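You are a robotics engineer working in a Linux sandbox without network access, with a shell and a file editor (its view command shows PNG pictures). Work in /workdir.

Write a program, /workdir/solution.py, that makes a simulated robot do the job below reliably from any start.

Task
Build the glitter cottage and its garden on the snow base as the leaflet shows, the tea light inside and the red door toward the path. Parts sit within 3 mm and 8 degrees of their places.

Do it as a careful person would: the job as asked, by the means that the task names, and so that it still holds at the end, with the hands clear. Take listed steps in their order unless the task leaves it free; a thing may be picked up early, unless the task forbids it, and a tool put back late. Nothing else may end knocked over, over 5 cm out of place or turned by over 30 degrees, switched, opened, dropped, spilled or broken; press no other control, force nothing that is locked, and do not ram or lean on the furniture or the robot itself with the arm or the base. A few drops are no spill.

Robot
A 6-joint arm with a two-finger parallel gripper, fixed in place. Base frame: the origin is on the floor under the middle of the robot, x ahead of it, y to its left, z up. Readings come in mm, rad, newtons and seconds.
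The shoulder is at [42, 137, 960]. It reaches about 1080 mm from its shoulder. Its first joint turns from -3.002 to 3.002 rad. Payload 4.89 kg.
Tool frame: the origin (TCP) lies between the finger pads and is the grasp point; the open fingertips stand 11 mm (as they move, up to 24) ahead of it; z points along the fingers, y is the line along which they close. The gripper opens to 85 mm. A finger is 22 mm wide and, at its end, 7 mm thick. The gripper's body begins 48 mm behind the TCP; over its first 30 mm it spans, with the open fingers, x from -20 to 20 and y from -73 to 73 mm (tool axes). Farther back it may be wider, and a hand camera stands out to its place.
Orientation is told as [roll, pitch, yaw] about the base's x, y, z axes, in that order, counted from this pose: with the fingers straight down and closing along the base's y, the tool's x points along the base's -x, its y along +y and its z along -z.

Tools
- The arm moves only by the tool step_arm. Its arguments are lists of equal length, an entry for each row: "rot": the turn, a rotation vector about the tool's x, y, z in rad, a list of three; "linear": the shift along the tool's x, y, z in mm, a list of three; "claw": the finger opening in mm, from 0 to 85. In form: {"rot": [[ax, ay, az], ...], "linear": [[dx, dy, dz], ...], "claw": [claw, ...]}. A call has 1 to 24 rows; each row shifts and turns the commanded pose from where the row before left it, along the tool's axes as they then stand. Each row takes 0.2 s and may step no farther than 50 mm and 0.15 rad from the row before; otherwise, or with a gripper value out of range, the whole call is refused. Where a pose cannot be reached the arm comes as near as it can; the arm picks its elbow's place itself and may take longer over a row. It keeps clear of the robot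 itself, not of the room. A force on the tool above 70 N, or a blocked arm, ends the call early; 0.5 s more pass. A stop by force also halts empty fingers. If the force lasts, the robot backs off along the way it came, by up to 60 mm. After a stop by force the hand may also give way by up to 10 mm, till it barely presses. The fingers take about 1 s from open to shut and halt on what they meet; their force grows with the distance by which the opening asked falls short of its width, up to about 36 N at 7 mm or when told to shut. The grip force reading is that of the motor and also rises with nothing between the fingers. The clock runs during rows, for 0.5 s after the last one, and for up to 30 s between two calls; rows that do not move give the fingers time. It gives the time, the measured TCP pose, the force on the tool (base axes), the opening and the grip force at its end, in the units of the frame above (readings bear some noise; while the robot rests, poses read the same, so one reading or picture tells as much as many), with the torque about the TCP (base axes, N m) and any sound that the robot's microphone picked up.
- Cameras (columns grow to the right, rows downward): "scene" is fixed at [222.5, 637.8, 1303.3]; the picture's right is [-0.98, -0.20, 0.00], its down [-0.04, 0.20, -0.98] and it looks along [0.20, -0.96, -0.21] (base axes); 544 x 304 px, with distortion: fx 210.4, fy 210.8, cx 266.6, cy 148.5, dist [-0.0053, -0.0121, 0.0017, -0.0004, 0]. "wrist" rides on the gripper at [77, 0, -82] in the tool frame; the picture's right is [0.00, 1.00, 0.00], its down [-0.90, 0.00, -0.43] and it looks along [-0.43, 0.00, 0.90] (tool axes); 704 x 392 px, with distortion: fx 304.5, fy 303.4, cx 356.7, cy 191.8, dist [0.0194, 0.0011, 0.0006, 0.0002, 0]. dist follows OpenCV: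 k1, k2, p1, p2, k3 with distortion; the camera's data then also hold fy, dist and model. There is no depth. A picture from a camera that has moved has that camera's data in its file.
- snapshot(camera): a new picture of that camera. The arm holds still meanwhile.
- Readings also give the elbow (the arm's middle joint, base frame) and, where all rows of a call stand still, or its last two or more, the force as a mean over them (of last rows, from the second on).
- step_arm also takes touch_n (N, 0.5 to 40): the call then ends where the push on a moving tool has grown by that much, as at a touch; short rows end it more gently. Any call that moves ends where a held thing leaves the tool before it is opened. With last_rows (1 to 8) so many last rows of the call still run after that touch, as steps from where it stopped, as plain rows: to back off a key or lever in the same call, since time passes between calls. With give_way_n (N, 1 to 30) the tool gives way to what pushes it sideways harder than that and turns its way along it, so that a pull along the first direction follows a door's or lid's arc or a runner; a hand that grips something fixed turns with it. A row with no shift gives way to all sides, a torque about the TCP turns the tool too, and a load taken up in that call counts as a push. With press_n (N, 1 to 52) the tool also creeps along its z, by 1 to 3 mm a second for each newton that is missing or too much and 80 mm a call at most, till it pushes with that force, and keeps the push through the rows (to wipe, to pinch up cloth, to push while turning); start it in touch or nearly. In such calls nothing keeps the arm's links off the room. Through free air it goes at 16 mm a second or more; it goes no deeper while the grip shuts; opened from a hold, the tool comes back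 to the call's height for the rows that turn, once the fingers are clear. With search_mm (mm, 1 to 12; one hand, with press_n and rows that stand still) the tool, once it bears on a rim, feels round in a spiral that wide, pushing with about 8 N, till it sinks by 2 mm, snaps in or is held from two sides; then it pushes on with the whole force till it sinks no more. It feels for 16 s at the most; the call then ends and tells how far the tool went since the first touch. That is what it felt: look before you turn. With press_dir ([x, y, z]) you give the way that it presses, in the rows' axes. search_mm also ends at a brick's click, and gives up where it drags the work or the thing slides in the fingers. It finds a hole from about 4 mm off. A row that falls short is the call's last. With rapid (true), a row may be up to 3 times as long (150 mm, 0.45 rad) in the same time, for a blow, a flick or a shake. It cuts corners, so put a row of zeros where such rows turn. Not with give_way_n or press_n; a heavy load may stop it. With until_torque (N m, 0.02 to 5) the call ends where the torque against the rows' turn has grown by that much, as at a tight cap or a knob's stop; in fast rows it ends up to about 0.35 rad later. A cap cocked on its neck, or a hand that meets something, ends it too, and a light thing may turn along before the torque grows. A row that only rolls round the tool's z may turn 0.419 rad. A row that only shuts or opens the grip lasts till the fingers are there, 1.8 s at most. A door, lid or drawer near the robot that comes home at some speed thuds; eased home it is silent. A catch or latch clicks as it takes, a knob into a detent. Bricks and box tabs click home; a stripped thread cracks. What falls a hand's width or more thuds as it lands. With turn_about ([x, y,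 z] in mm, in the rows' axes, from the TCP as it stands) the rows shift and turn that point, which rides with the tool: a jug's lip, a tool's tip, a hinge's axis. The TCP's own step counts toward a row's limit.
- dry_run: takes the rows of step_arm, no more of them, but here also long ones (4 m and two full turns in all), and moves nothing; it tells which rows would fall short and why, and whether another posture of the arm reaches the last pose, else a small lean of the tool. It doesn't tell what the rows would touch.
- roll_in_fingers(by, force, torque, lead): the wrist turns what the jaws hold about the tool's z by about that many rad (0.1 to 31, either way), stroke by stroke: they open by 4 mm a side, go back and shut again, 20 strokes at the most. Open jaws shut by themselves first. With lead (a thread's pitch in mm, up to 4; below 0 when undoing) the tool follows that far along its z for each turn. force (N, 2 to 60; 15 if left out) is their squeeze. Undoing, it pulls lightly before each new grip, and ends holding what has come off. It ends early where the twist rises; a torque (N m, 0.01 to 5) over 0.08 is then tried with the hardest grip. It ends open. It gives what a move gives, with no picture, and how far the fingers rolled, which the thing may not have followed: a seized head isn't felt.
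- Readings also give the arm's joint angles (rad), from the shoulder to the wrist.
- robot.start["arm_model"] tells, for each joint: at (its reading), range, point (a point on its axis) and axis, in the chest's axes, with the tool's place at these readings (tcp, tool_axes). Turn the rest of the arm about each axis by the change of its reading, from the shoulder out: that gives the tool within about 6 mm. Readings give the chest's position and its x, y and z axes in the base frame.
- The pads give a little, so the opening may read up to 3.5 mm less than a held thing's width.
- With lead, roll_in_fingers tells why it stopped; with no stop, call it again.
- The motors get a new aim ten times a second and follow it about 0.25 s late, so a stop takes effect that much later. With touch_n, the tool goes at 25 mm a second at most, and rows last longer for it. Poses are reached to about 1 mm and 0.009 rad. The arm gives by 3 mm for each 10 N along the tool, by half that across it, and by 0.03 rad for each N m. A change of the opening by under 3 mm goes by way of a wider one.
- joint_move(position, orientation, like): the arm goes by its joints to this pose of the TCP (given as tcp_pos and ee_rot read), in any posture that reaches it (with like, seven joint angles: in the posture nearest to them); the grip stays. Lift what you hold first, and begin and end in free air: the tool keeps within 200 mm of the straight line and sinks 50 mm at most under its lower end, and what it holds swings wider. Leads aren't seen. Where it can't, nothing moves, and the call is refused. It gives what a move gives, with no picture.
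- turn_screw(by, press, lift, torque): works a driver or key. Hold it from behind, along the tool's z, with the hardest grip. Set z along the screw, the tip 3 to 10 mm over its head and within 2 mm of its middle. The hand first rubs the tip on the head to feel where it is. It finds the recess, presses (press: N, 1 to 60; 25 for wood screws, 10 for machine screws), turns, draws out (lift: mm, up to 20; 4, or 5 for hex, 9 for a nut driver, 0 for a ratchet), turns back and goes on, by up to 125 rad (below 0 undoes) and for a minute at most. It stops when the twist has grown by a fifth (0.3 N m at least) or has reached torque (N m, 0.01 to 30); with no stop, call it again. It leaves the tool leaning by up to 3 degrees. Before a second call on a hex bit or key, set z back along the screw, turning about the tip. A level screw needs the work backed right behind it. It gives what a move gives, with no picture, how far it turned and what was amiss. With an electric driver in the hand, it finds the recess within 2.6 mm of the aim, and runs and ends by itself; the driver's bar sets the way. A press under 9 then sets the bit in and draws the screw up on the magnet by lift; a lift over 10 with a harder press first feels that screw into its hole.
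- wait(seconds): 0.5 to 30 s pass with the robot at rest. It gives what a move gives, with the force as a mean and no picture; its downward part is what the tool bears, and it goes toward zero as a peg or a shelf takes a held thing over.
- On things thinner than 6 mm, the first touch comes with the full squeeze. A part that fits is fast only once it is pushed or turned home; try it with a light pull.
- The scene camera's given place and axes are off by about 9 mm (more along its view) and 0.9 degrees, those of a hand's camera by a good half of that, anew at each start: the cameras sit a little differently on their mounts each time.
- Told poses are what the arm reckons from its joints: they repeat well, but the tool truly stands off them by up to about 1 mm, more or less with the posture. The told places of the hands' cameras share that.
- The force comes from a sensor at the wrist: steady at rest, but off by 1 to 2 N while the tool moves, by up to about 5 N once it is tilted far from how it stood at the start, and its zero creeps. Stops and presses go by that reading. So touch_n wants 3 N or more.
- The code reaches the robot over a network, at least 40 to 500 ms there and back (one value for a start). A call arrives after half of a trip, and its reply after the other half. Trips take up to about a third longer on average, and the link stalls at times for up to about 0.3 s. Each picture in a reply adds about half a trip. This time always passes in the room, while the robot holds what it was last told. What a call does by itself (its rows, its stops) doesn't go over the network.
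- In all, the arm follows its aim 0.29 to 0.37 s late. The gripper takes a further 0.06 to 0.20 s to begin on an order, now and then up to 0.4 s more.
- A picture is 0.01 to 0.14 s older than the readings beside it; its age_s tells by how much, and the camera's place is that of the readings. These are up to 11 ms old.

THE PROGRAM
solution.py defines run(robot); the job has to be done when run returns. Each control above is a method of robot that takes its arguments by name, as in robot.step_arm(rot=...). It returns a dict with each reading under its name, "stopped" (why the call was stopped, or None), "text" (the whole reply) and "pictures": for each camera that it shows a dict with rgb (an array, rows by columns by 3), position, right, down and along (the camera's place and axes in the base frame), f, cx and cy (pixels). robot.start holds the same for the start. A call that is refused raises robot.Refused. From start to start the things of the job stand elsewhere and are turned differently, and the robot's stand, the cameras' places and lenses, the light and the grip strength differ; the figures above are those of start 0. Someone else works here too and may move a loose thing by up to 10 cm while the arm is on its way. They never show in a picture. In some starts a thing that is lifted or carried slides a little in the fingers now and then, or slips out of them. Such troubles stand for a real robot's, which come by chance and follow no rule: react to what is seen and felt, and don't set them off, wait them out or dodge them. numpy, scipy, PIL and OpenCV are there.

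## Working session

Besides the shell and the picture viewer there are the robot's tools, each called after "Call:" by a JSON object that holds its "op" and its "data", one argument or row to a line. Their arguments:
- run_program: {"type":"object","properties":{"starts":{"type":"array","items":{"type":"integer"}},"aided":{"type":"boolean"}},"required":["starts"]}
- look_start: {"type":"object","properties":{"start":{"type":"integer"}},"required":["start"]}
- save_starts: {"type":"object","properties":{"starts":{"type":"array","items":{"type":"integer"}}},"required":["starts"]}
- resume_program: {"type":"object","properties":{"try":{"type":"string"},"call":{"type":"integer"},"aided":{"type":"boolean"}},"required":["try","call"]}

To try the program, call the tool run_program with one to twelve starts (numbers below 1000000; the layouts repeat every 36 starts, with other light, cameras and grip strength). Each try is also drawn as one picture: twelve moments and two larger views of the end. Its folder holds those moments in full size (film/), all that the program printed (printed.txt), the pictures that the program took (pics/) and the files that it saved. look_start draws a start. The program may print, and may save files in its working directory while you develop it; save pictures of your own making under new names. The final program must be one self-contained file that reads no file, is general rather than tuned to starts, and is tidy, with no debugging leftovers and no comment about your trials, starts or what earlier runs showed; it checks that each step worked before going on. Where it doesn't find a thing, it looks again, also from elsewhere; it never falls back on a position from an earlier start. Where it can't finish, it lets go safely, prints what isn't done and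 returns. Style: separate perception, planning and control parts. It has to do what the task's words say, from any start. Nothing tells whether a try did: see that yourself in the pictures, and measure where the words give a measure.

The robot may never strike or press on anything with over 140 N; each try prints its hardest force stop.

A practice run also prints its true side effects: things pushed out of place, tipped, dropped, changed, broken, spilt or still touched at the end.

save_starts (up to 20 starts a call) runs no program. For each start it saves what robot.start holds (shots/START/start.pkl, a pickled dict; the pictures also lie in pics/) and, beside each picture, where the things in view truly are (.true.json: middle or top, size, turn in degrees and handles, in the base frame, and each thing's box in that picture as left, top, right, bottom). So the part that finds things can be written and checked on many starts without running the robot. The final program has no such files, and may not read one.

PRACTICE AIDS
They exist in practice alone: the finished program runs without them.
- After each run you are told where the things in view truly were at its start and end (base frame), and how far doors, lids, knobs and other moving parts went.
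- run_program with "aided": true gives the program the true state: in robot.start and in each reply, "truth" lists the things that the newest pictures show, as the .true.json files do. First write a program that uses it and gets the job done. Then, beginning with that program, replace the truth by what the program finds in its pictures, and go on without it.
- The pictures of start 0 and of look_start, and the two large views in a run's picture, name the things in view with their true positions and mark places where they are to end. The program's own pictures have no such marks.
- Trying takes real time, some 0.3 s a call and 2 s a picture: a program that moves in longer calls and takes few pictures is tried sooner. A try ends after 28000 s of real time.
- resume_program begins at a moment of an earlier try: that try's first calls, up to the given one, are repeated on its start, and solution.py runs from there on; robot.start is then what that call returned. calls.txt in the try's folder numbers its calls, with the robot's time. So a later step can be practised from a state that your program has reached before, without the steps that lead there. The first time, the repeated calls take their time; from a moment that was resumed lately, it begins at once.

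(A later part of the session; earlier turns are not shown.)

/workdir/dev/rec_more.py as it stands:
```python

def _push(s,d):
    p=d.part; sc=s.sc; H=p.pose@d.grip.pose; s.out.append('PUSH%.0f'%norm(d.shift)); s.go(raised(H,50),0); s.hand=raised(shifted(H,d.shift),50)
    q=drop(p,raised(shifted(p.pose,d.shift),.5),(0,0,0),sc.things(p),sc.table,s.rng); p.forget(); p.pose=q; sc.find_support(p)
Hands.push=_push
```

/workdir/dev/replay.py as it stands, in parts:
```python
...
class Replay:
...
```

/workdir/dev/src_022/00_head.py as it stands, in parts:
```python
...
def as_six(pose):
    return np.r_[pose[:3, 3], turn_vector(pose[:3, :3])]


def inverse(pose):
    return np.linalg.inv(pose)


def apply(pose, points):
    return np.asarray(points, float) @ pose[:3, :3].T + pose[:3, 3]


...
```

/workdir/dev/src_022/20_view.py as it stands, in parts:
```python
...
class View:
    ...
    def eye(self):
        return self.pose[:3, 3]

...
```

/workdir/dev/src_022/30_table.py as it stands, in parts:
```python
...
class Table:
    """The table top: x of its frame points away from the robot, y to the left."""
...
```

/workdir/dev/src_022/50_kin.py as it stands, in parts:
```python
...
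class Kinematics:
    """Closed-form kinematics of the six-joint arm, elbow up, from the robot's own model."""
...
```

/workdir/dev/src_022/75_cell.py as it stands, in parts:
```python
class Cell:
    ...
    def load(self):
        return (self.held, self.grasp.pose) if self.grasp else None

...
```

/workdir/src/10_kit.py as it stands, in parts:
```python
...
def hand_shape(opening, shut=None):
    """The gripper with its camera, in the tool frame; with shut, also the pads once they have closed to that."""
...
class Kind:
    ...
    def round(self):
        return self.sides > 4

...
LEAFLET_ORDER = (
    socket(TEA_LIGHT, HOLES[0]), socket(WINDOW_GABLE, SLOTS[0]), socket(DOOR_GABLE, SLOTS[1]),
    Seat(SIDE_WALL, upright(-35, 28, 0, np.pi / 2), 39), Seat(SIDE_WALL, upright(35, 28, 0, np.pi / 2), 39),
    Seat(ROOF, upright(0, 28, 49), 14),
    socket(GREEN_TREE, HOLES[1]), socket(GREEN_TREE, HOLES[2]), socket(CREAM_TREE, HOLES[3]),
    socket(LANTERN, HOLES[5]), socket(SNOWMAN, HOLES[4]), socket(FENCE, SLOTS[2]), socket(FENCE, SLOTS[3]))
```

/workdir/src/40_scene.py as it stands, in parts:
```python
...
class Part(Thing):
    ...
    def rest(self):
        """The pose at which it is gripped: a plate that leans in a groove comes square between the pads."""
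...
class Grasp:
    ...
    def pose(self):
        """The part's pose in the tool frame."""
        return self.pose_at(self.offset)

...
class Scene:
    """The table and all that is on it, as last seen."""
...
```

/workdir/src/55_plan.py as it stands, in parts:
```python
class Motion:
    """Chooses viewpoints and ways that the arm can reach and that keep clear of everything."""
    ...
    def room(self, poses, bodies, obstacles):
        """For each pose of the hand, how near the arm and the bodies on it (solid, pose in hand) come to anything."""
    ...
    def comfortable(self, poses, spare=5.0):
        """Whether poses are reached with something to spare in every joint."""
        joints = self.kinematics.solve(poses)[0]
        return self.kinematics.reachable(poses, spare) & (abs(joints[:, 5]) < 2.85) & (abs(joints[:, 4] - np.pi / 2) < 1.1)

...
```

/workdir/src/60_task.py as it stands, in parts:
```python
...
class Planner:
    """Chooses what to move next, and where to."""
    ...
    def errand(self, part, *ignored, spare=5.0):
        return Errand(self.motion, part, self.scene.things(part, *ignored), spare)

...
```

```bash
cd /workdir/dev; export OMP_NUM_THREADS=1; cat > t63.py <<'E'
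import rec
from rec import *
import pickle
from replay import Replay
run=sys.argv[1]; R=Replay(run); S=pickle.load(open(R.dir+'/states.pkl','rb'))
for i in map(int,sys.argv[2:]):
    d=S[min(k for k in S if k>=i)]; sc=Scene(); sc.table=Table(*d['table']); big=[sc.base,sc.rack,sc.leaflet]
    for t,p in zip(big+sc.parts,d['poses']): t.pose=p
    for p,h,k in zip(sc.parts,d['holders'],d['seats']): p.holder=None if h is None else big[h]; p.seat=None if k is None else LEAFLET_ORDER[k]
    P=Planner(Motion(Kinematics(R.start),sc)); p=[q for q in sc.parts if q.pose is not None and not q.standing][0]; e=P.errand(p); M=P.motion
    print(i,p.name,'in base',as_six(inverse(sc.base.pose)@p.pose).round(2), 'rest', as_six(inverse(sc.base.pose)@p.rest).round(2), 'normal', p.pose[:3,1].round(3))
    for row in p.kind.rows:
        for g in row:
            if not g.edgewise: continue
            h=p.rest@g.pose
            if h[2,2]>0: continue
            sh=hand_shape(g.ajar,round(g.width))
            rooms={t.name:round(float(M.room(h,[(sh,np.eye(4))],[t])[0]),1) for t in e.obstacles}
            print('  ',round(g.cost,2),M.comfortable(h[None])[0],'tipz',round(apply(h,sh.corners)[:,2].min()-sc.table.height,1),{k:v for k,v in rooms.items() if v<6}) if (not np.isfinite(g.cost) or g.cost>=2) else None
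E
timeout 200 python3 t63.py 024_start5 414 2>&1 | head -50
```

```text
414 door gable in base [-143.79    7.24    1.06   -1.29    1.06   -1.06] rest [-143.79    7.24    1.06   -1.29    1.06   -1.06] normal [ 0. -0. -1.]
   2.0 True tipz 11.0 {'snow base': -12.3, 'window gable': -0.4}
   2.0 True tipz 11.0 {'snow base': -12.3, 'window gable': -0.4}
   2.0 True tipz 11.0 {'snow base': -13.6}
   2.0 True tipz 11.0 {'snow base': -13.6}
   2.35 True tipz 11.0 {'snow base': -12.1, 'leaflet': -16.9}
   2.35 True tipz 11.0 {'snow base': -12.1}
   2.35 True tipz 11.0 {'snow base': -13.4}
   2.35 True tipz 11.0 {'snow base': -13.4, 'cream tree': -0.8}
   3.0 True tipz 14.6 {'snow base': 1.9, 'window gable': -0.2}
   3.0 True tipz 14.6 {'snow base': 1.9, 'window gable': -0.2}
   3.0 True tipz 14.6 {'snow base': 0.7}
   3.0 True tipz 14.6 {'snow base': 0.7}
```

```bash
cd /workdir; cat src/40_scene.py
```

```text
# =============================================================================
# Perception: what is where
# =============================================================================

# How far a thing may be off its known pose: along and around the axes of a pivot.
ROUND_ON_TABLE = (4, 4, 0.4, 0.002, 0.002, 0.001)
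FLAT_ON_TABLE = (4, 4, 0.4, 0.002, 0.002, 0.05)
IN_GROOVE = (4, 1.2, 0.4, 0.03, 0.003, 0.015)
IN_SEAT = (0.5, 0.5, 3, 0.03, 0.03, 0.01)
ON_GABLES = (2, 2, 2, 0.03, 0.03, 0.04)
FALLEN = (4, 4, 0.1, 0.003, 0.003, 0.05)


@dataclass(eq=False)
class Part(Thing):
    """A part of the kit. It is loose, stands in the rack or the base (its holder), or is held."""
    kind: Kind = None
    holder: Thing = None
    seat: Seat = None
    nose_seen: bool = False
    tried_grips: list = field(default_factory=list)     # since it was last lifted

    @property
    def standing(self):
        """Whether it is the right way up, and in a groove or slot if it needs one."""
        return lean_of(self.pose) < 0.2 and (self.holder is not None or not self.kind.flat)

    def forget(self):
        self.pose, self.holder, self.seat, self.nose_seen = None, None, None, False

    @property
    def home(self):
        """Whether it sits all the way down in a seat."""
        if not self.seat:
            return False
        offset = apply(inverse(self.holder.pose @ self.seat.pose), self.centre) - self.solid.centre
        return norm(offset[:2]) < 2.8 and offset[2] < (4.2 if self.kind.round else 2.8)

    @property
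    def faceless(self):
        """Whether it has a front that has not been seen yet."""
        return self.kind is SNOWMAN and not self.nose_seen

    @property
    def groove(self):
        """The frame of the floor of the rack's groove under it; None if it is not in the rack."""
        if self.holder is None or self.seat:
            return None
        x, y, _ = apply(inverse(self.holder.pose), self.centre)
        return self.holder.pose @ frame((x, min(GROOVES, key=lambda groove: abs(groove - y)), RACK_FLOOR))

    @property
    def rest(self):
        """The pose at which it is gripped: a plate that leans in a groove comes square between the pads."""
        groove = self.groove
        if groove is None:
            return self.pose
        local = inverse(groove) @ self.pose
        local = frame(rotation=swing(local[:3, 1], [0, np.sign(local[1, 1]), 0])) @ local
        return groove @ shifted(local, [0, -local[1, 3], 0])

    @property
    def play(self):
        """How far it may be off its pose, and the pivot for that."""
        if self.seat:
            return ON_GABLES if self.kind is ROOF else IN_SEAT, self.pose
        if self.holder is not None:
            return IN_GROOVE, self.groove
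        if self.standing:
            return ROUND_ON_TABLE if self.kind.round else FLAT_ON_TABLE, self.pose
        return FALLEN, frame(self.centre)


class Grasp:
    """A part in the hand, and how it sits there by the pictures taken since it last slid."""

    SLIDING = (4, 0.6, 4, 0.01, 0.15, 0.01)

    def __init__(self, part, grip, hand):
        self.part, self.grip = part, grip
        self.pivot = frame(apply(inverse(grip.pose), grip.middle))
        self.first = self.anchor = self.offset_of(inverse(hand) @ part.rest) * [1, 0, 1, 0, 1, 0]
        self.readings = []
        self.jammed = False

    def pose_at(self, offset):
        return self.pivot @ nudge(offset) @ inverse(self.grip.pose @ self.pivot)

    def offset_of(self, pose):
        return as_six(inverse(self.pivot) @ pose @ self.grip.pose @ self.pivot)

    @property
    def offset(self):
        return np.median(self.readings, axis=0) if self.readings else self.anchor

    @property
    def pose(self):
        """The part's pose in the tool frame."""
        return self.pose_at(self.offset)

    @property
    def actual(self):
        """The grip as it is, rather than as it was meant."""
        return replace(self.grip, pose=inverse(self.pose), middle=apply(inverse(self.pose), self.pivot[:3, 3]))

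    @property
    def firm(self):
        """Whether the part has slid too little to need a new grip."""
        slide = self.anchor - self.first
        return norm(slide[:3]) < (1 if self.part.kind.bristly else 7.5) and abs(slide[4]) < 0.15

    def shift_by(self, shift):
        """Notes that the part sits elsewhere by this shift, in the tool frame."""
        self.anchor, self.readings = self.offset + np.r_[shift, 0, 0, 0], []

    def fitted(self, view, others, offset, spread, reach):
        result = fit(self.part.at(view.hand @ self.pose_at(offset)), [view], others, spread, reach, view.hand @ self.pivot)
        return result.support, self.offset_of(inverse(view.hand) @ result.pose)

    def slide_seen(self, view, others):
        """The offset to which the view shows the part to have slid, or None."""
        if self.part.kind.flat and not self.grip.edgewise:
            pivot = self.actual.middle * [1, 0, 1]
            slide, gain = slide_of_plate(view, self.part.at(view.hand @ self.pose), pivot)
            note("  rim", slide[::2], gain)  #DBG
            return self.offset_of(self.pose @ frame(pivot) @ nudge(slide) @ frame(-pivot)) if gain > 3.5 else None
        kept = self.fitted(view, others, self.offset, np.array(self.grip.play) / 2, 1)[0]
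        down = -view.hand[2, :3] * [1, 0, 1]
        starts = [self.offset + np.r_[drop * down, 0, tilt, 0] for drop in (0, 7, 14, 21) for tilt in (0, 0.25, -0.25)]
        spread = np.maximum(self.SLIDING, self.grip.play)
        support, slid = max((self.fitted(view, others, start, spread, 6) for start in starts[:1 if kept > 0.5 else None]),
                            key=lambda result: result[0])
        moved = norm(apply(self.pose_at(slid), self.part.solid.corners) - apply(self.pose, self.part.solid.corners)).max()
        note("  kept", kept, "slid", support, moved)  #DBG
        least_move, least_support = (6, 0.55) if self.part.kind.bristly else (1.5, 0.45)
        return slid if moved > least_move and support > max(kept + 0.12, least_support) else None

    def measure(self, view, others, clean, lifted=True):
        """Takes in a view, which counts for the pose only if it is clean or shows a slide. Gives the support."""
        slid = self.slide_seen(view, others) if lifted else None
        if slid is not None:
            note("  SLID", (slid - self.first) * [1, 1, 1, 1e3, 1e3, 1e3])  #DBG
            self.anchor, self.readings = slid, []
        support, offset = self.fitted(view, others, self.anchor, self.grip.play, 2)
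        note("  held", offset * [1, 1, 1, 1e3, 1e3, 1e3], support)  #DBG
        if clean or not self.readings:
            self.readings.append(offset)
        return support


class Scene:
    """The table and all that is on it, as last seen."""

    def __init__(self):
        self.table = None
        self.base = Thing("snow base", base_shape())
        self.rack = Thing("rack", rack_shape())
        self.leaflet = Thing("leaflet", leaflet_shape())
        self.parts = [Part(seat.kind.name, seat.kind.solid, kind=seat.kind) for seat in LEAFLET_ORDER]
        self.doubted = {}       # for the kinds of part that have been missed: where

    def things(self, *but):
        return [thing for thing in [self.base, self.rack, self.leaflet] + self.parts
                if thing.pose is not None and thing not in but]

    def doubt(self, part):
        self.doubted[part.kind] = part.centre
        part.holder = part.seat = None

    def lose(self, part):
        self.doubt(part)
        part.forget()

    def in_doubt(self, part):
        """Whether a part is missing, or lies loose near where one of its kind was missed."""
        return part.pose is None or not part.holder and norm((part.centre - self.doubted.get(part.kind, np.inf))[:2]) < 150

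    def riders(self, holder):
        return [part for part in self.parts if part.holder is holder]

    def is_filled(self, seat):
        return any(part.seat is seat and part.home for part in self.parts)

    def on_base(self, part):
        return (abs(apply(inverse(self.base.pose) @ part.pose, part.solid.probes)[:, :2]) < self.base.solid.high[:2] - 4).all(1).any()

    def move(self, thing, pose):
        """Notes a thing's new pose; what stands on it goes along."""
        for part in self.riders(thing):
            part.pose = pose @ inverse(thing.pose) @ part.pose
        thing.pose = pose

    def assembly(self, thing, pose):
        """A thing and its riders as they would stand with the thing at this pose."""
        return [thing.at(pose)] + [part.at(pose @ inverse(thing.pose) @ part.pose) for part in self.riders(thing)]

    def fit_at(self, thing, pose, views, spread, reach, pivot=None):
        """Fits a thing from a guessed pose, with its riders along."""
        others = self.things(thing, *self.riders(thing)) + self.assembly(thing, pose)[1:]
        return fit(thing.at(pose), views, others, spread, reach, pivot)

    def refit(self, thing, views, reach=6.0):
        """Brings a thing's pose up to date if the views show it near there, and tells whether they do.

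        The rack, which its plates may hide, also passes where too little of it is in view.
        """
        if isinstance(thing, Part):
            (spread, pivot), least = thing.play, 0.3 if thing.seat or thing.kind.bristly else 0.45
        else:
            spread, pivot, least = (2, 2, 0.5, 0.002, 0.002, 0.02), None, 0.6 if thing is self.base else 0.45
        result = self.fit_at(thing, thing.pose, views, spread, reach, pivot)
        note("  refit", thing.name, off(thing.pose, result.pose), result.support, result.amount)  #DBG
        if result.support > least:
            self.move(thing, result.pose)
        return result.support > least or thing is self.rack and result.amount < 60

    def align(self, pose, views):
        """If the views show the base near this pose, notes that and shifts each by the little that it is off."""
        fits = [self.fit_at(self.base, pose, [view], (2, 2, 0.5, 0.002, 0.002, 0.004), 5) for view in views]
        note("base", [round(float(f.support), 2) for f in fits], pose[:3, 3])  #DBG
        if np.average([result.support for result in fits], weights=[result.amount + 1 for result in fits]) < 0.68:
            return False
        self.move(self.base, pose)
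        for view, result in zip(views, fits):
            if result.support > 0.6:
                view.hand = pose @ inverse(result.pose) @ view.hand
        return True

    def find_base(self, search, rise=0.5):
        base, views = self.base, search.views
        for guess in itertools.islice(search.candidates(self.assembly(base, frame(UP * BASE_HEIGHT)), turns(72), 300), 2):
            fits = [self.fit_at(base, guess @ upright(0, 0, BASE_HEIGHT, yaw), views, (10, 10, rise, 0.002, 0.002, 0.1), 10)
                    for yaw in turns(2)]
            if self.align(max(fits, key=lambda result: result.support).pose, views):
                return True
        return False

    def base_in(self, view):
        """Where one view shows the bare base, even if the camera's told place is well off."""
        guesses = Search([view], self.table).candidates([self.base.at(frame(UP * BASE_HEIGHT))], [yaw_of(self.base.pose)], 300)
        poses = [self.base.pose] + [raised(guess, BASE_HEIGHT) for guess in itertools.islice(guesses, 1)]
        fits = [fit(self.base.at(pose), [view], [], (10, 10, 10, 0.02, 0.02, 0.05), 14) for pose in poses]
        return max(fits, key=lambda result: result.support).pose

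    def find_leaflet(self, search):
        yaws = self.table.yaw + np.linspace(-0.6, 0.6, 25)
        for guess in itertools.islice(search.candidates([self.leaflet.at(np.eye(4))], yaws), 1):
            fits = [self.fit_at(self.leaflet, guess @ frame((0, slip, 0)), search.views, (8, 8, 1, 0.002, 0.004, 0.05), 12)
                    for slip in range(-36, 37, 12)]
            self.leaflet.pose = max(fits, key=lambda result: result.support).pose
            note("leaflet", self.leaflet.pose[:3, 3], agreement(self.leaflet, search.views, self.things()))  #DBG
            return agreement(self.leaflet, search.views, self.things())[0] > 0.2
        return False

    def find_rack(self, search):
        """The rack's rails look alike, so of its likely places the one counts that also explains its plates."""
        rack, views = self.rack, search.views
        yaws = turns(36, np.pi) + self.table.yaw - np.pi
        guess = next(search.candidates([rack.at(np.eye(4))], yaws), None)
        if guess is None:
            return False
        plates = [part for part in self.parts if part.kind.flat and part.pose is None]
        starts = [guess @ frame((0, slip, 0)) for slip in range(-24, 25, 8)] + [rack.pose] * (rack.pose is not None)
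        fits = [fit(rack.at(start), views[:3], self.things(rack), FLAT_ON_TABLE, 6) for start in starts]
        tried, best = [], (0.5, rack.pose, None)
        for result in sorted(fits, key=lambda result: -result.support):
            if len(tried) < 3 and all(gap_between(result.pose, pose)[0] > 3 for pose in tried):
                tried.append(result.pose)
                rack.pose = result.pose
                merit = self.find_plates(views)
                result = fit(rack, views[:3], self.things(), FLAT_ON_TABLE, 2)
                note("rack", result.pose[:2, 3], result.support, merit)  #DBG
                if result.support + merit > best[0]:
                    best = result.support + merit, result.pose, [part.pose for part in plates]
                for part in plates:
                    part.pose = part.holder = None
        rack.pose = best[1]
        for part, pose in zip(plates, best[2] or ()):
            part.pose, part.holder = pose, None if pose is None else rack
        return best[2] is not None

    def find_plates(self, views):
        """Tells which plate stands in which groove of the rack; gives the sum of their supports."""
        total = 0.0
        for groove in GROOVES:
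            place = self.rack.pose @ frame((0, groove, RACK_FLOOR))
            missing = {part.kind: part for part in self.parts if part.kind.flat and part.pose is None}
            guesses = [(part, place @ upright(0, 0, 0, yaw))
                       for part in missing.values() for yaw in turns(2 // part.kind.alike)]
            merits = [np.prod(agreement(part.at(pose), views, self.things()))
                      + 4 * np.prod(agreement(part.at(pose), views, self.things(), ["red", "pane"]))
                      for part, pose in guesses]
            if guesses and max(merits) > 0:
                part, pose = guesses[np.argmax(merits)]
                result = self.fit_at(part, pose, views, IN_GROOVE, 5)
                if result.support > 0.45:
                    part.pose, part.holder = result.pose, self.rack
                    total += result.support
        return total

    def find_loose(self, part, search):
        best, floor = None, 0.75
        for guess in itertools.islice(search.candidates([part.at(np.eye(4))], [0] if part.kind.round else turns(24, np.pi)), 4):
            result = self.fit_at(part, guess, search.views, ROUND_ON_TABLE if part.kind.round else FLAT_ON_TABLE, 5)
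            match, area = agreement(part.at(result.pose), search.views, self.things())
            merit = result.support + min(match, 0.3)
            note("  loose", part.name, result.pose[:2, 3], result.support, match, area)  #DBG
            if merit > floor and match > 0.05 and area > 100:
                best, floor = result.pose, merit
            if floor > 1.05:
                break
        part.pose = best

    def verify(self, part, views, close=False):
        """Forgets a part unless the views show it where it was, or show too little to tell. Close views also measure it."""
        result = fit(part, views, self.things(), part.play[0], 2.5, part.play[1])
        match, shift = agreement(part, views, self.things())[0], norm(part.at(result.pose).centre - part.centre)
        note("  shows", part.name, result.support, result.amount, match, off(part.pose, result.pose))  #DBG
        if result.amount > 40 and (result.support + min(match, 0.3) < 0.6 or shift > 6):
            self.lose(part)
        elif close and result.amount > 100:
            part.pose = result.pose

    def find_all(self, views, held=None):
        """Finds the large things and the standing parts afresh. Tells whether the large things were all there."""
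        for part in self.parts:
            if part is not held and part.pose is not None and not part.seat and (part.standing or part.kind in self.doubted):
                part.forget()
        if not self.find_base(Search(views, self.table)):
            return False
        for part in self.parts[::-1]:
            if part is not held and part.pose is not None and not part.seat:
                self.verify(part, views)
        search = Search(views, self.table)
        search.explain(self.things(self.rack, self.leaflet, held))
        for thing, find in ((self.leaflet, self.find_leaflet), (self.rack, self.find_rack)):
            if not find(search):
                return False
            search.explain([thing] + self.riders(thing))
        for kind in (ROOF, TEA_LIGHT, SNOWMAN, CREAM_TREE, GREEN_TREE, LANTERN):
            for part in self.parts:
                if part.kind is kind and part.pose is None:
                    self.find_loose(part, search)
                    search.explain([part] if part.pose is not None else [])
        self.table.learn_walls(self.rack, [thing for thing in self.things(self.leaflet, held) if lean_of(thing.pose) < 0.2])
        return True

    def free_seats(self, kind):
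        return [seat for seat in LEAFLET_ORDER if seat.kind is kind and all(part.seat is not seat for part in self.parts)]

    def seats_near(self, kind, point):
        """The poses of the free seats near a point."""
        poses = [self.base.pose @ seat.pose for seat in self.free_seats(kind)]
        return [pose for pose in poses if norm((pose[:3, 3] - point)[:2]) < 110]

    def likely_places(self, part, views):
        """Points at which a missing part may lie: by the views, and by where it was missed."""
        missed = self.doubted.get(part.kind)
        seeds = list(itertools.islice(self.hunt(part, views).seeds(missed), 3))
        if missed is not None and self.table.margin(missed) > 0:
            below = np.r_[missed[:2], self.floor(missed[None])[0] + 15]
            seeds[1:1] = [below] + [apply(pose, part.solid.centre) for pose in self.seats_near(part.kind, missed)]
        return [seed for index, seed in enumerate(seeds) if all(norm((seed - other)[:2]) > 40 for other in seeds[:index])]

    def find_fallen(self, part, target, views):
        """Looks for a part, any way up, in close views of a point. Tells whether it is there."""
        hunt = self.hunt(part, views)
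        seeds = [target] + [seed for seed in itertools.islice(hunt.seeds(target), 1) if 15 < norm(seed - target) < 130]
        pose, rating = max((hunt.best(seed, self.seats_near(part.kind, seed)) for seed in seeds), key=lambda rated: rated[1])
        note("  fallen", part.name, part.at(pose).centre, np.degrees(lean_of(pose)), rating)  #DBG
        if rating > 0.6:
            part.pose = pose
            self.find_support(part)
            self.table.learn_walls(self.rack, [part])
        return rating > 0.6

    def find_support(self, part):
        """Works out whether a part has come to rest in a seat, in a groove or on the level, and poses it so."""
        kind, centre = part.kind, part.centre
        for seat, yaw in itertools.product(self.free_seats(kind), turns(kind.alike)):
            seated = part.at(spun(self.base.pose @ seat.pose, yaw))
            if norm((seated.centre - centre)[:2]) < 5 and gap_between(seated.pose, part.pose)[1] < 0.15 and not part.faceless:
                part.holder, part.seat = self.base, seat
                return
        rotation, local = part.pose[:3, :3], apply(inverse(self.rack.pose), part.corners)
        foot = local[local[:, 2].argmin()]
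        if (kind.flat and abs(rotation[:, 1] @ self.rack.pose[:3, 1]) > 0.99 and foot[2] < RACK_FLOOR + 4
                and abs(foot[0]) < 75 and min(abs(foot[1] - groove) for groove in GROOVES) < 4):
            part.holder = self.rack
            return
        axis = rotation[:, 1 if kind.flat else 2]
        if abs(axis[2]) > np.cos(0.05 if kind.flat else 0.12):
            rotation = swing(axis * np.sign(axis[2]), UP) @ rotation
        elif kind.round:
            rotation = rotation @ turn(UP * wrap(np.arctan2(rotation[2, 1], rotation[2, 0]), 2 * np.pi / kind.sides))
        part.pose = frame(centre - rotation @ kind.solid.centre, rotation)
        probes = apply(part.pose, kind.solid.probes)
        clearance = (probes[:, 2] - self.floor(probes)).min()
        if abs(clearance) < 3:
            part.pose = raised(part.pose, -clearance)

    def floor(self, points):
        """The height of the table, the base or the rack's floor under points."""
        heights = np.full(points.shape[:-1], self.table.height)
        for thing, top in ((self.base, 0), (self.rack, RACK_FLOOR)):
            inside = (abs(apply(inverse(thing.pose), points)[..., :2]) < thing.solid.high[:2] - 2).all(-1)
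            heights[inside] = thing.pose[2, 3] + top
        return heights

    def hunt(self, part, views):
        return Hunt(part, views, self.things(part), self.table, self.floor)

    def changed(self, view):
        """Whether, near the hand, the view shows something on the bare table, or bare table in a thing's stead."""
        prospect = Prospect(view, self.things(), self.table)
        points, bare = prospect.points, prospect.colours == "table"
        covered = ~bare & (prospect.colours != "shade")
        green = likeness(prospect.coarse(view.tones), "table")
        odd = np.where(bare, (ndimage.distance_transform_edt(bare) * prospect.cell > 10) & (green < 0.1),
                       (ndimage.distance_transform_edt(covered) * prospect.cell > 7) & (green > 0.6))
        odd &= (norm((points - view.hand[:3, 3])[..., :2]) < 140) & (self.table.margin(points) > 25) & ~prospect.unknown
        odd = ndimage.binary_opening(odd & (prospect.coarse(view.fingers(12)) == 0), np.ones((2, 2)))
        note("  odd", (prospect.cell[odd] ** 2).sum())  #DBG
        return (prospect.cell[odd] ** 2).sum() > 150

    def find_nose(self, snowman, views):
        """Turns the snowman's pose to where the pictures show its nose; tells how sure that is."""
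        yaws = turns(120)
        nose = np.array([(0, -reach, 37) for reach in (11.5, 12.5, 13.5, 14.5)])
        points = np.vstack([apply(snowman.pose @ upright(0, 0, 0, yaw), nose) for yaw in yaws])
        score = np.zeros(len(points))
        for view in views:
            pixels, clear = in_sight(view, points)
            distance = norm(points - view.eye)
            depth, _, colour = cast(self.things(), view.eye, unit(points - view.eye))
            clear &= (depth > distance) | (colour == "carrot")
            tones = view.read(view.tones, pixels[None])[0]
            score += clear * (likeness(tones, "carrot") - 0.1) * (view.focal[0] / distance) ** 2
        score = ndimage.gaussian_filter1d(score.reshape(len(yaws), -1).mean(1), 1.5, mode="wrap")
        snowman.pose = snowman.pose @ upright(0, 0, 0, yaws[score.argmax()])
        note("nose", np.degrees(yaw_of(snowman.pose)), score.max())  #DBG
        return score.max()
```

```bash
cd /workdir; cat src/75_cell.py src/78_hands.py
```

```text
class Cell:
    """The arm, the scene and the grasp: moves and looks that keep the three in step."""

    def __init__(self, robot):
        self.start = robot.start
        self.arm = Arm(robot)
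        self.scene = Scene()
        self.motion = Motion(Kinematics(robot.start), self.scene)
        self.grasp = None
        self.surveys = 0

    @property
    def held(self):
        return self.grasp.part if self.grasp else None

    @property
    def load(self):
        return (self.held, self.grasp.pose) if self.grasp else None

    def expect(self, stop=None, touch_is_fine=False):
        """Raises Trouble if a move was stopped or the held part has left the hand."""
        part = self.held
        if part:
            part.pose = self.arm.pose @ self.grasp.pose
        if part and ("left the tool" in (stop or "") or not self.arm.holding):
            self.grasp = None
            self.scene.lose(part)
            raise Surprise(f"the {part.name} slipped out of the fingers")
        if stop and not (touch_is_fine and self.arm.touched):
            raise Surprise(stop)

    def go(self, poses, **options):
        self.arm.aim = self.arm.pose
        self.expect(self.arm.follow(poses, **options))

    def travel(self, goal):
        """Goes to a pose by a clear way; a hand that is hemmed in first backs out upward, by feel."""
        arm, motion = self.arm, self.motion
        opening = max(arm.claw, arm.opening)
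        route = motion.route(arm.pose, goal, opening, self.load)
        if not route and arm.pose[2, 3] < self.scene.table.height + 200:
            arm.aim = arm.pose
            self.expect(arm.shift(way_up(arm.pose) * 50, 5, touch_n=8))
            route = motion.route(arm.pose, goal, opening, self.load)
        if not route:
            raise Trouble("no clear way for the arm")
        self.go(route)

    def confirm(self, thing, views, reach=6.0):
        if not self.scene.refit(thing, views, reach):
            if isinstance(thing, Part):
                self.scene.doubt(thing)
            raise Surprise(f"the {thing.name} is not where it was")

    def look(self):
        self.expect()
        return self.arm.picture()

    def find_table(self):
        """Rises, and looks from higher up till the table, the base and the leaflet are found."""
        arm, scene, kinematics = self.arm, self.scene, self.motion.kinematics
        ground = green_ground([arm.view, View(self.start["pictures"]["scene"])], USUAL_TABLE_HEIGHT)
        bearing = np.arctan2(*np.median(ground, axis=0)[::-1]) if len(ground) else 0.0
        wrist = np.r_[arm.pose[:2, 3], kinematics.origin[2] + 520]
        views = []
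        for yaw in (bearing, bearing + 0.7, bearing - 0.7):
            rotation = hand_rotation(yaw, 0.25)
            self.go(kinematics.sweep(arm.pose, frame(wrist + kinematics.tool_length * rotation[:, 2], rotation)))
            views.append(self.look())
            if len(green_ground(views, USUAL_TABLE_HEIGHT)) > 6000:
                break
        else:
            raise Trouble("the table is not in sight")
        for side in (0.15, -0.15, 0.4, -0.4):
            scene.table = table = Table.around(green_ground(views, USUAL_TABLE_HEIGHT), USUAL_TABLE_HEIGHT)
            pose = self.motion.overlook(table.point(-1.15, side, 560), table.point(0.15, side), arm.mount)
            self.go(kinematics.sweep(arm.pose, pose))
            views.append(self.look())
            for rise in (0, -30, 30, -60, 60) if side != 0.15 else ():
                height = USUAL_TABLE_HEIGHT + rise
                scene.table = Table.around(green_ground(views, height), height)
                search = Search(views[-2:], scene.table)
                if scene.find_base(search, 12):
                    search.explain([scene.base])
                    if scene.find_leaflet(search):
                        return views
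        raise Trouble("the snow base and the leaflet are not in sight")

    def calibrate(self, far_views):
        """Looks at the base from several sides to learn how the camera sits on the hand."""
        scene = self.scene
        poses = self.motion.viewpoints(scene.base.pose[:3, 3], (210, 270), (0.15, 0.5, 0.8), self.arm.mount, headroom=125)
        if len(poses) < 5:
            raise Trouble("no room to look at the snow base")
        distances = norm((poses @ self.arm.mount)[:, :3, 3] - scene.base.pose[:3, 3])
        chosen, novelty = [], np.full(len(poses), 1.0)
        for _ in range(5):
            chosen.append(poses[np.argmax(novelty / distances ** 2)])
            novelty = np.minimum(novelty if len(chosen) > 1 else np.inf, norm(norm(poses[:, :3, :3] - chosen[-1][:3, :3])))
        views = []
        for index in np.argsort(self.motion.kinematics.solve(chosen)[0][:, 5]):
            self.travel(chosen[index])
            views.append(self.look())
        told_mount = self.arm.mount.copy()
        support = calibrate(scene.base, views, [scene.base_in(view) for view in views])
        note("calibrated", support, self.arm.mount[:3, 3], scene.base.pose[:3, 3])  #DBG
        if support < 0.8:
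            self.arm.mount[:] = told_mount
            raise Trouble("the pictures of the snow base do not agree")
        height = scene.base.pose[2, 3] - BASE_HEIGHT
        scene.table = Table.around(green_ground(far_views, height), height)

    def look_around(self, target, count, distances, tilts, headroom):
        """Yields so many views of a point, each from as new a side as the arm reaches."""
        poses = self.motion.viewpoints(target, distances, tilts, self.arm.mount, headroom=headroom)
        if not len(poses):
            poses = self.motion.viewpoints(target, (260, 320, 380), (0.3, 0.6, 0.9), self.arm.mount, headroom=headroom)
        cameras = poses.reshape(-1, 4, 4) @ self.arm.mount
        merits = np.array([-norm(camera[:3, 3] - target) / 400 - 0.2 * abs(camera[2, 0])
                           - 0.4 * (cast(self.scene.things(), camera[:3, 3], camera[None, :3, 2])[0][0]
                                    < norm(camera[:3, 3] - target) - 25) for camera in cameras])
        novelty = np.ones(len(poses))
        for _ in range(min(count, len(poses))):
            best = np.argmax(novelty + merits)
            novelty = np.minimum(novelty, norm(cameras[:, :3, 2] - cameras[best, :3, 2]) / 1.5)
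            self.travel(poses[best])
            yield self.look()

    def survey(self):
        """Looks over the whole table, each time from somewhere else, and finds everything on it."""
        scene, table, views = self.scene, self.scene.table, []
        drift = (0.0, 0.3, -0.25)[self.surveys % 3]
        self.surveys += 1
        for eye, target in (((-1.1, 0.55, 420), (-0.1, 0.5)), ((-0.6, 0.05, 440), (0.05, 0.0)),
                            ((-1.0, -0.35, 400), (-0.1, -0.5)), ((-0.4, -0.45, 380), (0.25, -0.6))):
            depth = max(eye[0] + drift, -0.7 if self.grasp else -2)
            eye = table.point(depth, eye[1] * (1 - abs(drift)), eye[2] + 100 * abs(drift))
            self.travel(self.motion.overlook(eye, table.point(*target), self.arm.mount))
            views.append(self.look())
            if self.grasp:
                views[-1].load = [apply(self.grasp.pose, piece.corners) for piece in self.held.solid.pieces]
            else:
                self.arm.claw = WIDE_OPEN
        if not scene.find_all(views, self.held):
            raise Trouble("the base, the rack or the leaflet is not in sight")
        if not self.grasp and self.find_missing(views):
            for part in scene.parts[::-1]:
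                if part.seat:
                    scene.verify(part, views)
            self.find_missing(views)

    def find_missing(self, far_views):
        """Looks closely at the likeliest places for each part that is in doubt. Tells whether all were found."""
        scene = self.scene
        for part in filter(scene.in_doubt, scene.parts):
            targets = [] if part.pose is None else [part.centre]
            part.forget()
            for target in targets + scene.likely_places(part, far_views):
                note("  seed", part.name, target)  #DBG
                views = list(self.look_around(target, 3, (200, 245, 290), (0.15, 0.45, 0.75), HOUSE_HEIGHT + 10))
                if views and scene.find_fallen(part, target, views):
                    break
        missing = {part.kind for part in scene.parts if part.pose is None}
        scene.doubted = {kind: point for kind, point in scene.doubted.items() if kind in missing}
        return not missing

    def find_nose(self, snowman):
        """Looks at the snowman from one side after another till its nose shows."""
        views = []
        for view in self.look_around(snowman.centre, 4, (150, 200), (0.6, 0.85), 80):
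            views.append(view)
            self.confirm(snowman, views)
            snowman.nose_seen = self.scene.find_nose(snowman, views) > 0.8
            if snowman.nose_seen:
                return

    def inspect(self):
        """Looks at the build from three sides. Tells whether every part that shows is in its seat."""
        scene = self.scene
        views = list(self.look_around(scene.base.pose[:3, 3] + UP * 30, 3, (260, 310), (0.6, 0.9), 150))
        self.confirm(scene.base, views)
        scene.align(scene.base.pose, views)
        for part in scene.parts[::-1]:
            scene.verify(part, views, close=True)
        return all(part.home for part in scene.parts)

    def stand_clear(self):
        table = self.scene.table
        self.travel(self.motion.overlook(table.point(-1.0, 0, 420), table.point(0, 0), self.arm.mount))


class Handling:
    """Picks parts up, puts them down, and slides the base and the rack; each checked by sight and by feel."""

    # Where to aim, beside the place that the pictures give, when a part has met the rim of its seat.
    # Along a slot, aims count away from the end that has touched.
    SLOT_AIMS = ((0, 0), (0.3, 0), (0.9, 0), (0.3, 0.4), (0.3, -0.4), (1.5, 0), (-0.6, 0), (2.1, 0), (0.6, 0.8), (0.6, -0.8))
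    ROOF_AIMS = tuple((0, along) for along in (0, 0, 0.8, -0.8, 1.6, -1.6))
    GROOVE_AIMS = tuple((0, across) for across in (0, 0.6, -0.6, 1.2, -1.2, 1.8, -1.8, 2.4, -2.4))
    HOLE_AIMS = ((0, 0), (0, 0)) + tuple(0.6 * heading(angle)[:2] for angle in turns(6)[[0, 3, 1, 4, 2, 5]])
    HOVER = 4.5

    def __init__(self, cell):
        self.cell, self.arm, self.scene = cell, cell.arm, cell.scene
        self.wary = False

    def confirm_surroundings(self, view):
        """Something unexpected in view is worth a new survey, but not twice in a row."""
        self.wary = not self.wary and self.scene.changed(view)
        if self.wary:
            raise Surprise("something on the table has moved")

    def confirm_held(self, view, clean):
        cell = self.cell
        if cell.grasp.measure(view, self.scene.things(cell.held), clean) < 0.25 and not cell.grasp.jammed:
            cell.grasp.jammed = True
            raise Trouble(f"the {cell.held.name} does not sit in the hand as it should")
        cell.expect()

    def reach_down(self, hand, grip, rise):
        """From above a pose of the hand, lines the open fingers up and goes down to it by feel."""
        arm, way = self.arm, way_up(hand)
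        middle, closing = apply(inverse(grip.pose), grip.middle), unit(hand[:2, 1])
        self.cell.expect(arm.correct(shifted(hand, way * rise)))
        rise = (arm.pose - hand)[2, 3] / way[2]
        arm.settle(middle, apply(hand, middle) + way * rise,
                   np.array([np.array([-closing[1], closing[0]]) / 0.8, closing / 0.4]))
        tips = [apply(hand, fingers_shape(round(opening)).corners) for opening in (arm.claw, grip.width)]
        gap, shut_gap = ((corners[:, 2] - self.scene.floor(corners)).min() / way[2] for corners in tips)
        if not -1 < shut_gap < 3.5:
            return self.cell.expect(arm.shift(-way * rise, 8, touch_n=6))
        self.cell.expect(arm.shift(-way * (rise - 3), 8, touch_n=6))
        arm.shift(-way * (3 + gap + 3), 0.6, touch_n=3)
        touched = arm.touched
        note("  floor", gap, (arm.pose - hand)[2, 3], touched, arm.force)  #DBG
        self.cell.expect(arm.shift(way * (gap if touched else gap + 3), 3, rest=2))

    def close_on(self, grip):
        """Shuts the fingers: hard on faces, and on a plate's edges only as hard as it takes to hold it."""
        self.arm.grip(grip.width - (3.5 if grip.edgewise else 9))
        if grip.edgewise and self.arm.reply["finger_force"] < 8:
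            self.arm.grip(self.arm.claw - 3.1)

    def withdraw(self, rise):
        """Goes up and clear, as far as the arm gets."""
        self.arm.aim = self.arm.pose
        self.arm.shift(way_up(self.arm.pose) * rise, 8)

    def pick(self, part, grip):
        cell, arm, holder = self.cell, self.arm, part.holder
        lift = max(22, part.seat.depth + 8 if part.seat else 0)
        rise = overhead(part.solid, part.rest, grip)
        arm.claw = grip.ajar
        part.tried_grips.append(grip)
        cell.travel(shifted(part.rest @ grip.pose, rise * way_up(part.rest @ grip.pose)))
        views = [cell.look()]
        for thing in filter(None, (holder, part)):
            cell.confirm(thing, views)
        self.confirm_surroundings(views[0])
        if part.groove is not None:
            arm.claw = max(grip.ajar, 2 * abs(apply(inverse(part.rest), part.corners)[:, 1]).max() + 8)
        try:
            self.reach_down(part.rest @ grip.pose, grip, rise)
            views.append(cell.look())
            cell.confirm(part, views, 2)
            self.close_on(grip)
            note("  gripped", arm.opening, arm.reply["finger_force"], arm.force, off(part.rest @ grip.pose, arm.pose))  #DBG
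            tolerance = 0.4 if grip.edgewise and len(part.tried_grips) < 4 else 4
            if not arm.holding or abs(arm.opening - grip.width) > tolerance:
                raise Trouble(f"the fingers did not close on the {part.name}")
        except Trouble:
            arm.grip(max(grip.ajar, arm.opening))
            self.withdraw(rise)
            raise
        cell.grasp, part.holder, part.seat = Grasp(part, grip, arm.pose), None, None
        cell.grasp.measure(cell.look(), self.scene.things(part), clean=True, lifted=False)
        cell.expect(arm.shift(UP * lift, 5))
        view = cell.look()
        seen = cell.grasp.measure(view, self.scene.things(part), clean=True) > 0.25
        if not (seen and cell.grasp.firm) or holder and not self.scene.refit(holder, [view], 3):
            arm.shift(UP * -lift, 2, touch_n=5)
            self.let_go(grip.ajar, rise + lift)
            self.scene.lose(part)
            raise Surprise(f"the {part.name} did not come up as it should")
        part.tried_grips.clear()

    def let_go(self, opening, rise):
        self.cell.grasp = None
        self.arm.grip(opening)
        self.withdraw(rise)

    def set_down(self):
        """Lowers the held part right where it is till it bears on something, and lets go."""
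        self.lower(self.arm.pose[2, 3] - self.scene.table.height, 4)
        self.let_go(self.cell.grasp.grip.ajar, 80)

    def put(self, place, goal):
        """Takes the held part to a goal, which is given in the frame of the place's holder if it has one."""
        cell, arm, grasp, part, holder = self.cell, self.arm, self.cell.grasp, self.cell.held, place.holder

        def target():
            return holder.pose @ goal if holder else goal

        cell.travel(raised(target(), place.depth + 30) @ inverse(grasp.pose))
        view = cell.look()
        if holder:
            cell.confirm(holder, [view])
        self.confirm_held(view, clean=True)
        self.confirm_surroundings(view)
        opening = max(grasp.grip.ajar - 4, min(grasp.grip.width + 8, WIDE_OPEN))
        hand = target() @ inverse(grasp.pose)
        if place.seat and not grasp.firm or not cell.motion.passable([hand], cell.motion.bodies(opening), self.scene.things(part), 0):
            raise Trouble(f"the {part.name} has slid too far in the fingers")
        try:
            if holder:
                self.insert(place, target)
            else:
                cell.expect(arm.correct(raised(hand, 22), 10))
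                self.lower(22 if grasp.grip.edgewise else 40, 3)
        except Trouble:
            self.withdraw(place.depth + 30)
            raise
        part.pose, part.holder, part.seat = (tipped(part.solid, target()) if place.after else target()), holder, place.seat
        self.let_go(opening, max(place.depth + 30, overhead(part.solid, target(), grasp.grip)))
        view = cell.look()
        if holder:
            cell.confirm(holder, [view], 3)
        cell.confirm(part, [view], 4 if holder else 8)
        note("  seated", off(target(), part.pose))  #DBG

    def lower(self, distance, force):
        """Lowers the held part by this distance, or till it bears on something; tells whether it does."""
        self.cell.expect(self.arm.shift(UP * -distance, 1.2, touch_n=force, rest=3), touch_is_fine=True)
        return self.arm.touched

    def line_up(self, place, target, aim):
        """Brings the held part just over its guides, by the pictures of both."""
        cell, arm, grasp, kind = self.cell, self.arm, self.cell.grasp, self.cell.held.kind
        for reach in (2, 1.5):
            view = cell.look()
            cell.confirm(place.holder, [view], reach)
            self.confirm_held(view, clean=False)
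            axes = (place.holder.pose @ place.seat.pose if place.seat else place.holder.pose)[:2, :2].T
            hand = raised(target(), place.depth + self.HOVER) @ inverse(grasp.pose)
            distance, angle = gap_between(hand, arm.pose)
            if angle > 0.012 or distance > 2.5:
                cell.expect(arm.correct(hand, 10))
            heights = apply(target(), kind.solid.corners)[:, 2]
            foot = kind.solid.corners[heights < heights.min() + 0.5].mean(0)
            tolerance = (1, 0.2) if not place.seat else (0.3, 0.1) if kind.flat else (0.5, 0.5) if kind is ROOF else (0.18, 0.18)
            if not arm.settle(apply(grasp.pose, foot), apply(target(), foot) + np.r_[aim @ axes, 0],
                              axes / np.array(tolerance)[:, None]):
                break
        cell.expect()

    def insert(self, place, target):
        """Lowers the held part into its guides; where it meets their rim, it lifts and aims again."""
        cell, arm, grasp, kind = self.cell, self.arm, self.cell.grasp, self.cell.held.kind

        def height():
            return (arm.pose @ grasp.pose - target())[2, 3]

        def hover(beside=0 * UP):
            return shifted(target(), beside + UP * (place.depth + self.HOVER)) @ inverse(grasp.pose)

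        if not place.seat:
            cell.expect(arm.correct(raised(hover(5.5 * place.holder.pose[:3, 1]), 22), 10))
            if self.lower(22 + self.HOVER + 5, 2.5):
                note("  rail", height() - place.depth)  #DBG
                grasp.shift_by(arm.pose[2, :3] * (place.depth - height() - 0.5))
            cell.expect(arm.shift(UP * (place.depth + self.HOVER - height()), 2))
        cell.expect(arm.correct(hover(), 5, touch_n=5), touch_is_fine=True)
        aims = (self.GROOVE_AIMS if not place.seat else self.SLOT_AIMS if kind.flat
                else self.ROOF_AIMS if kind is ROOF else self.HOLE_AIMS)
        touched_end = 0
        for aim in np.array(() if arm.touched else aims):
            self.line_up(place, target, aim * [-touched_end or 1, 1])
            cell.expect(arm.follow([], rest=2))
            free_force, free_torque = arm.force, arm.torque
            self.lower(height() - place.depth + 2.5, 12 if place.seat else 3)
            force = arm.force - free_force
            note("  entry", aim, height(), force, touched_end)  #DBG
            if force[2] < 2.5:
                self.lower(height() + 2, 6 if place.seat else 3)
                note("  down", height(), arm.force - free_force)  #DBG
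                if height() < np.clip(place.depth - 3, 2.5, 7):
                    return
            elif kind.flat and place.seat and not touched_end:
                torque = arm.torque - free_torque + np.cross((arm.pose - target())[:3, 3], force)
                touched_end = np.sign(np.cross(UP, torque) @ (place.holder.pose @ place.seat.pose)[:3, 0])
            note("  JAM")  #DBG
            cell.expect(arm.shift(UP * (max(place.depth - height(), 0) + self.HOVER + 0.5), 2))
        grasp.jammed = True
        raise Trouble(f"the {cell.held.name} does not go into its place")

    def transfer(self, transfer):
        place = transfer.place
        goal = inverse(place.holder.pose) @ transfer.goal if place.holder else transfer.goal
        if not self.cell.grasp:
            self.pick(transfer.part, transfer.grip)
        self.put(place, goal)

    def push(self, push):
        """Pushes a part along; where it ends is left to the next survey."""
        cell, arm, part = self.cell, self.arm, push.part
        arm.claw = 0.0
        cell.travel(raised(part.pose @ push.grip.pose, 50))
        cell.confirm(part, [cell.look()])
        try:
            self.reach_down(part.pose @ push.grip.pose, push.grip, 50)
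            start = arm.pose
            arm.shift(push.shift + 5 * unit(push.shift), 5, touch_n=5)
            note("  pushed", arm.touched, (arm.pose - start)[:3, 3], arm.force)  #DBG
            part.pose = shifted(part.pose, (arm.pose - start)[:3, 3])
            arm.shift(-3 * unit(push.shift))
        finally:
            self.scene.lose(part)
            self.withdraw(50)

    def slide(self, slide):
        cell, arm, thing, grip = self.cell, self.arm, slide.thing, slide.grip
        arm.claw = grip.ajar
        cell.travel(raised(thing.pose @ grip.pose, 50))
        view = cell.look()
        cell.confirm(thing, [view])
        self.confirm_surroundings(view)
        try:
            self.reach_down(thing.pose @ grip.pose, grip, 50)
            self.close_on(grip)
            note("  slide grip", arm.opening, arm.reply["finger_force"], arm.force)  #DBG
            hold = inverse(thing.pose) @ arm.aim
            cell.expect(arm.follow([pose @ hold for pose in line_of_poses(thing.pose, slide.goal, 4, 0.025)], touch_n=15))
            note("  slid", arm.opening, arm.reply["finger_force"], arm.force)  #DBG
            self.scene.move(thing, slide.goal)
        finally:
            self.let_go(grip.ajar, 50)
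        cell.confirm(thing, [cell.look()], 8)
```

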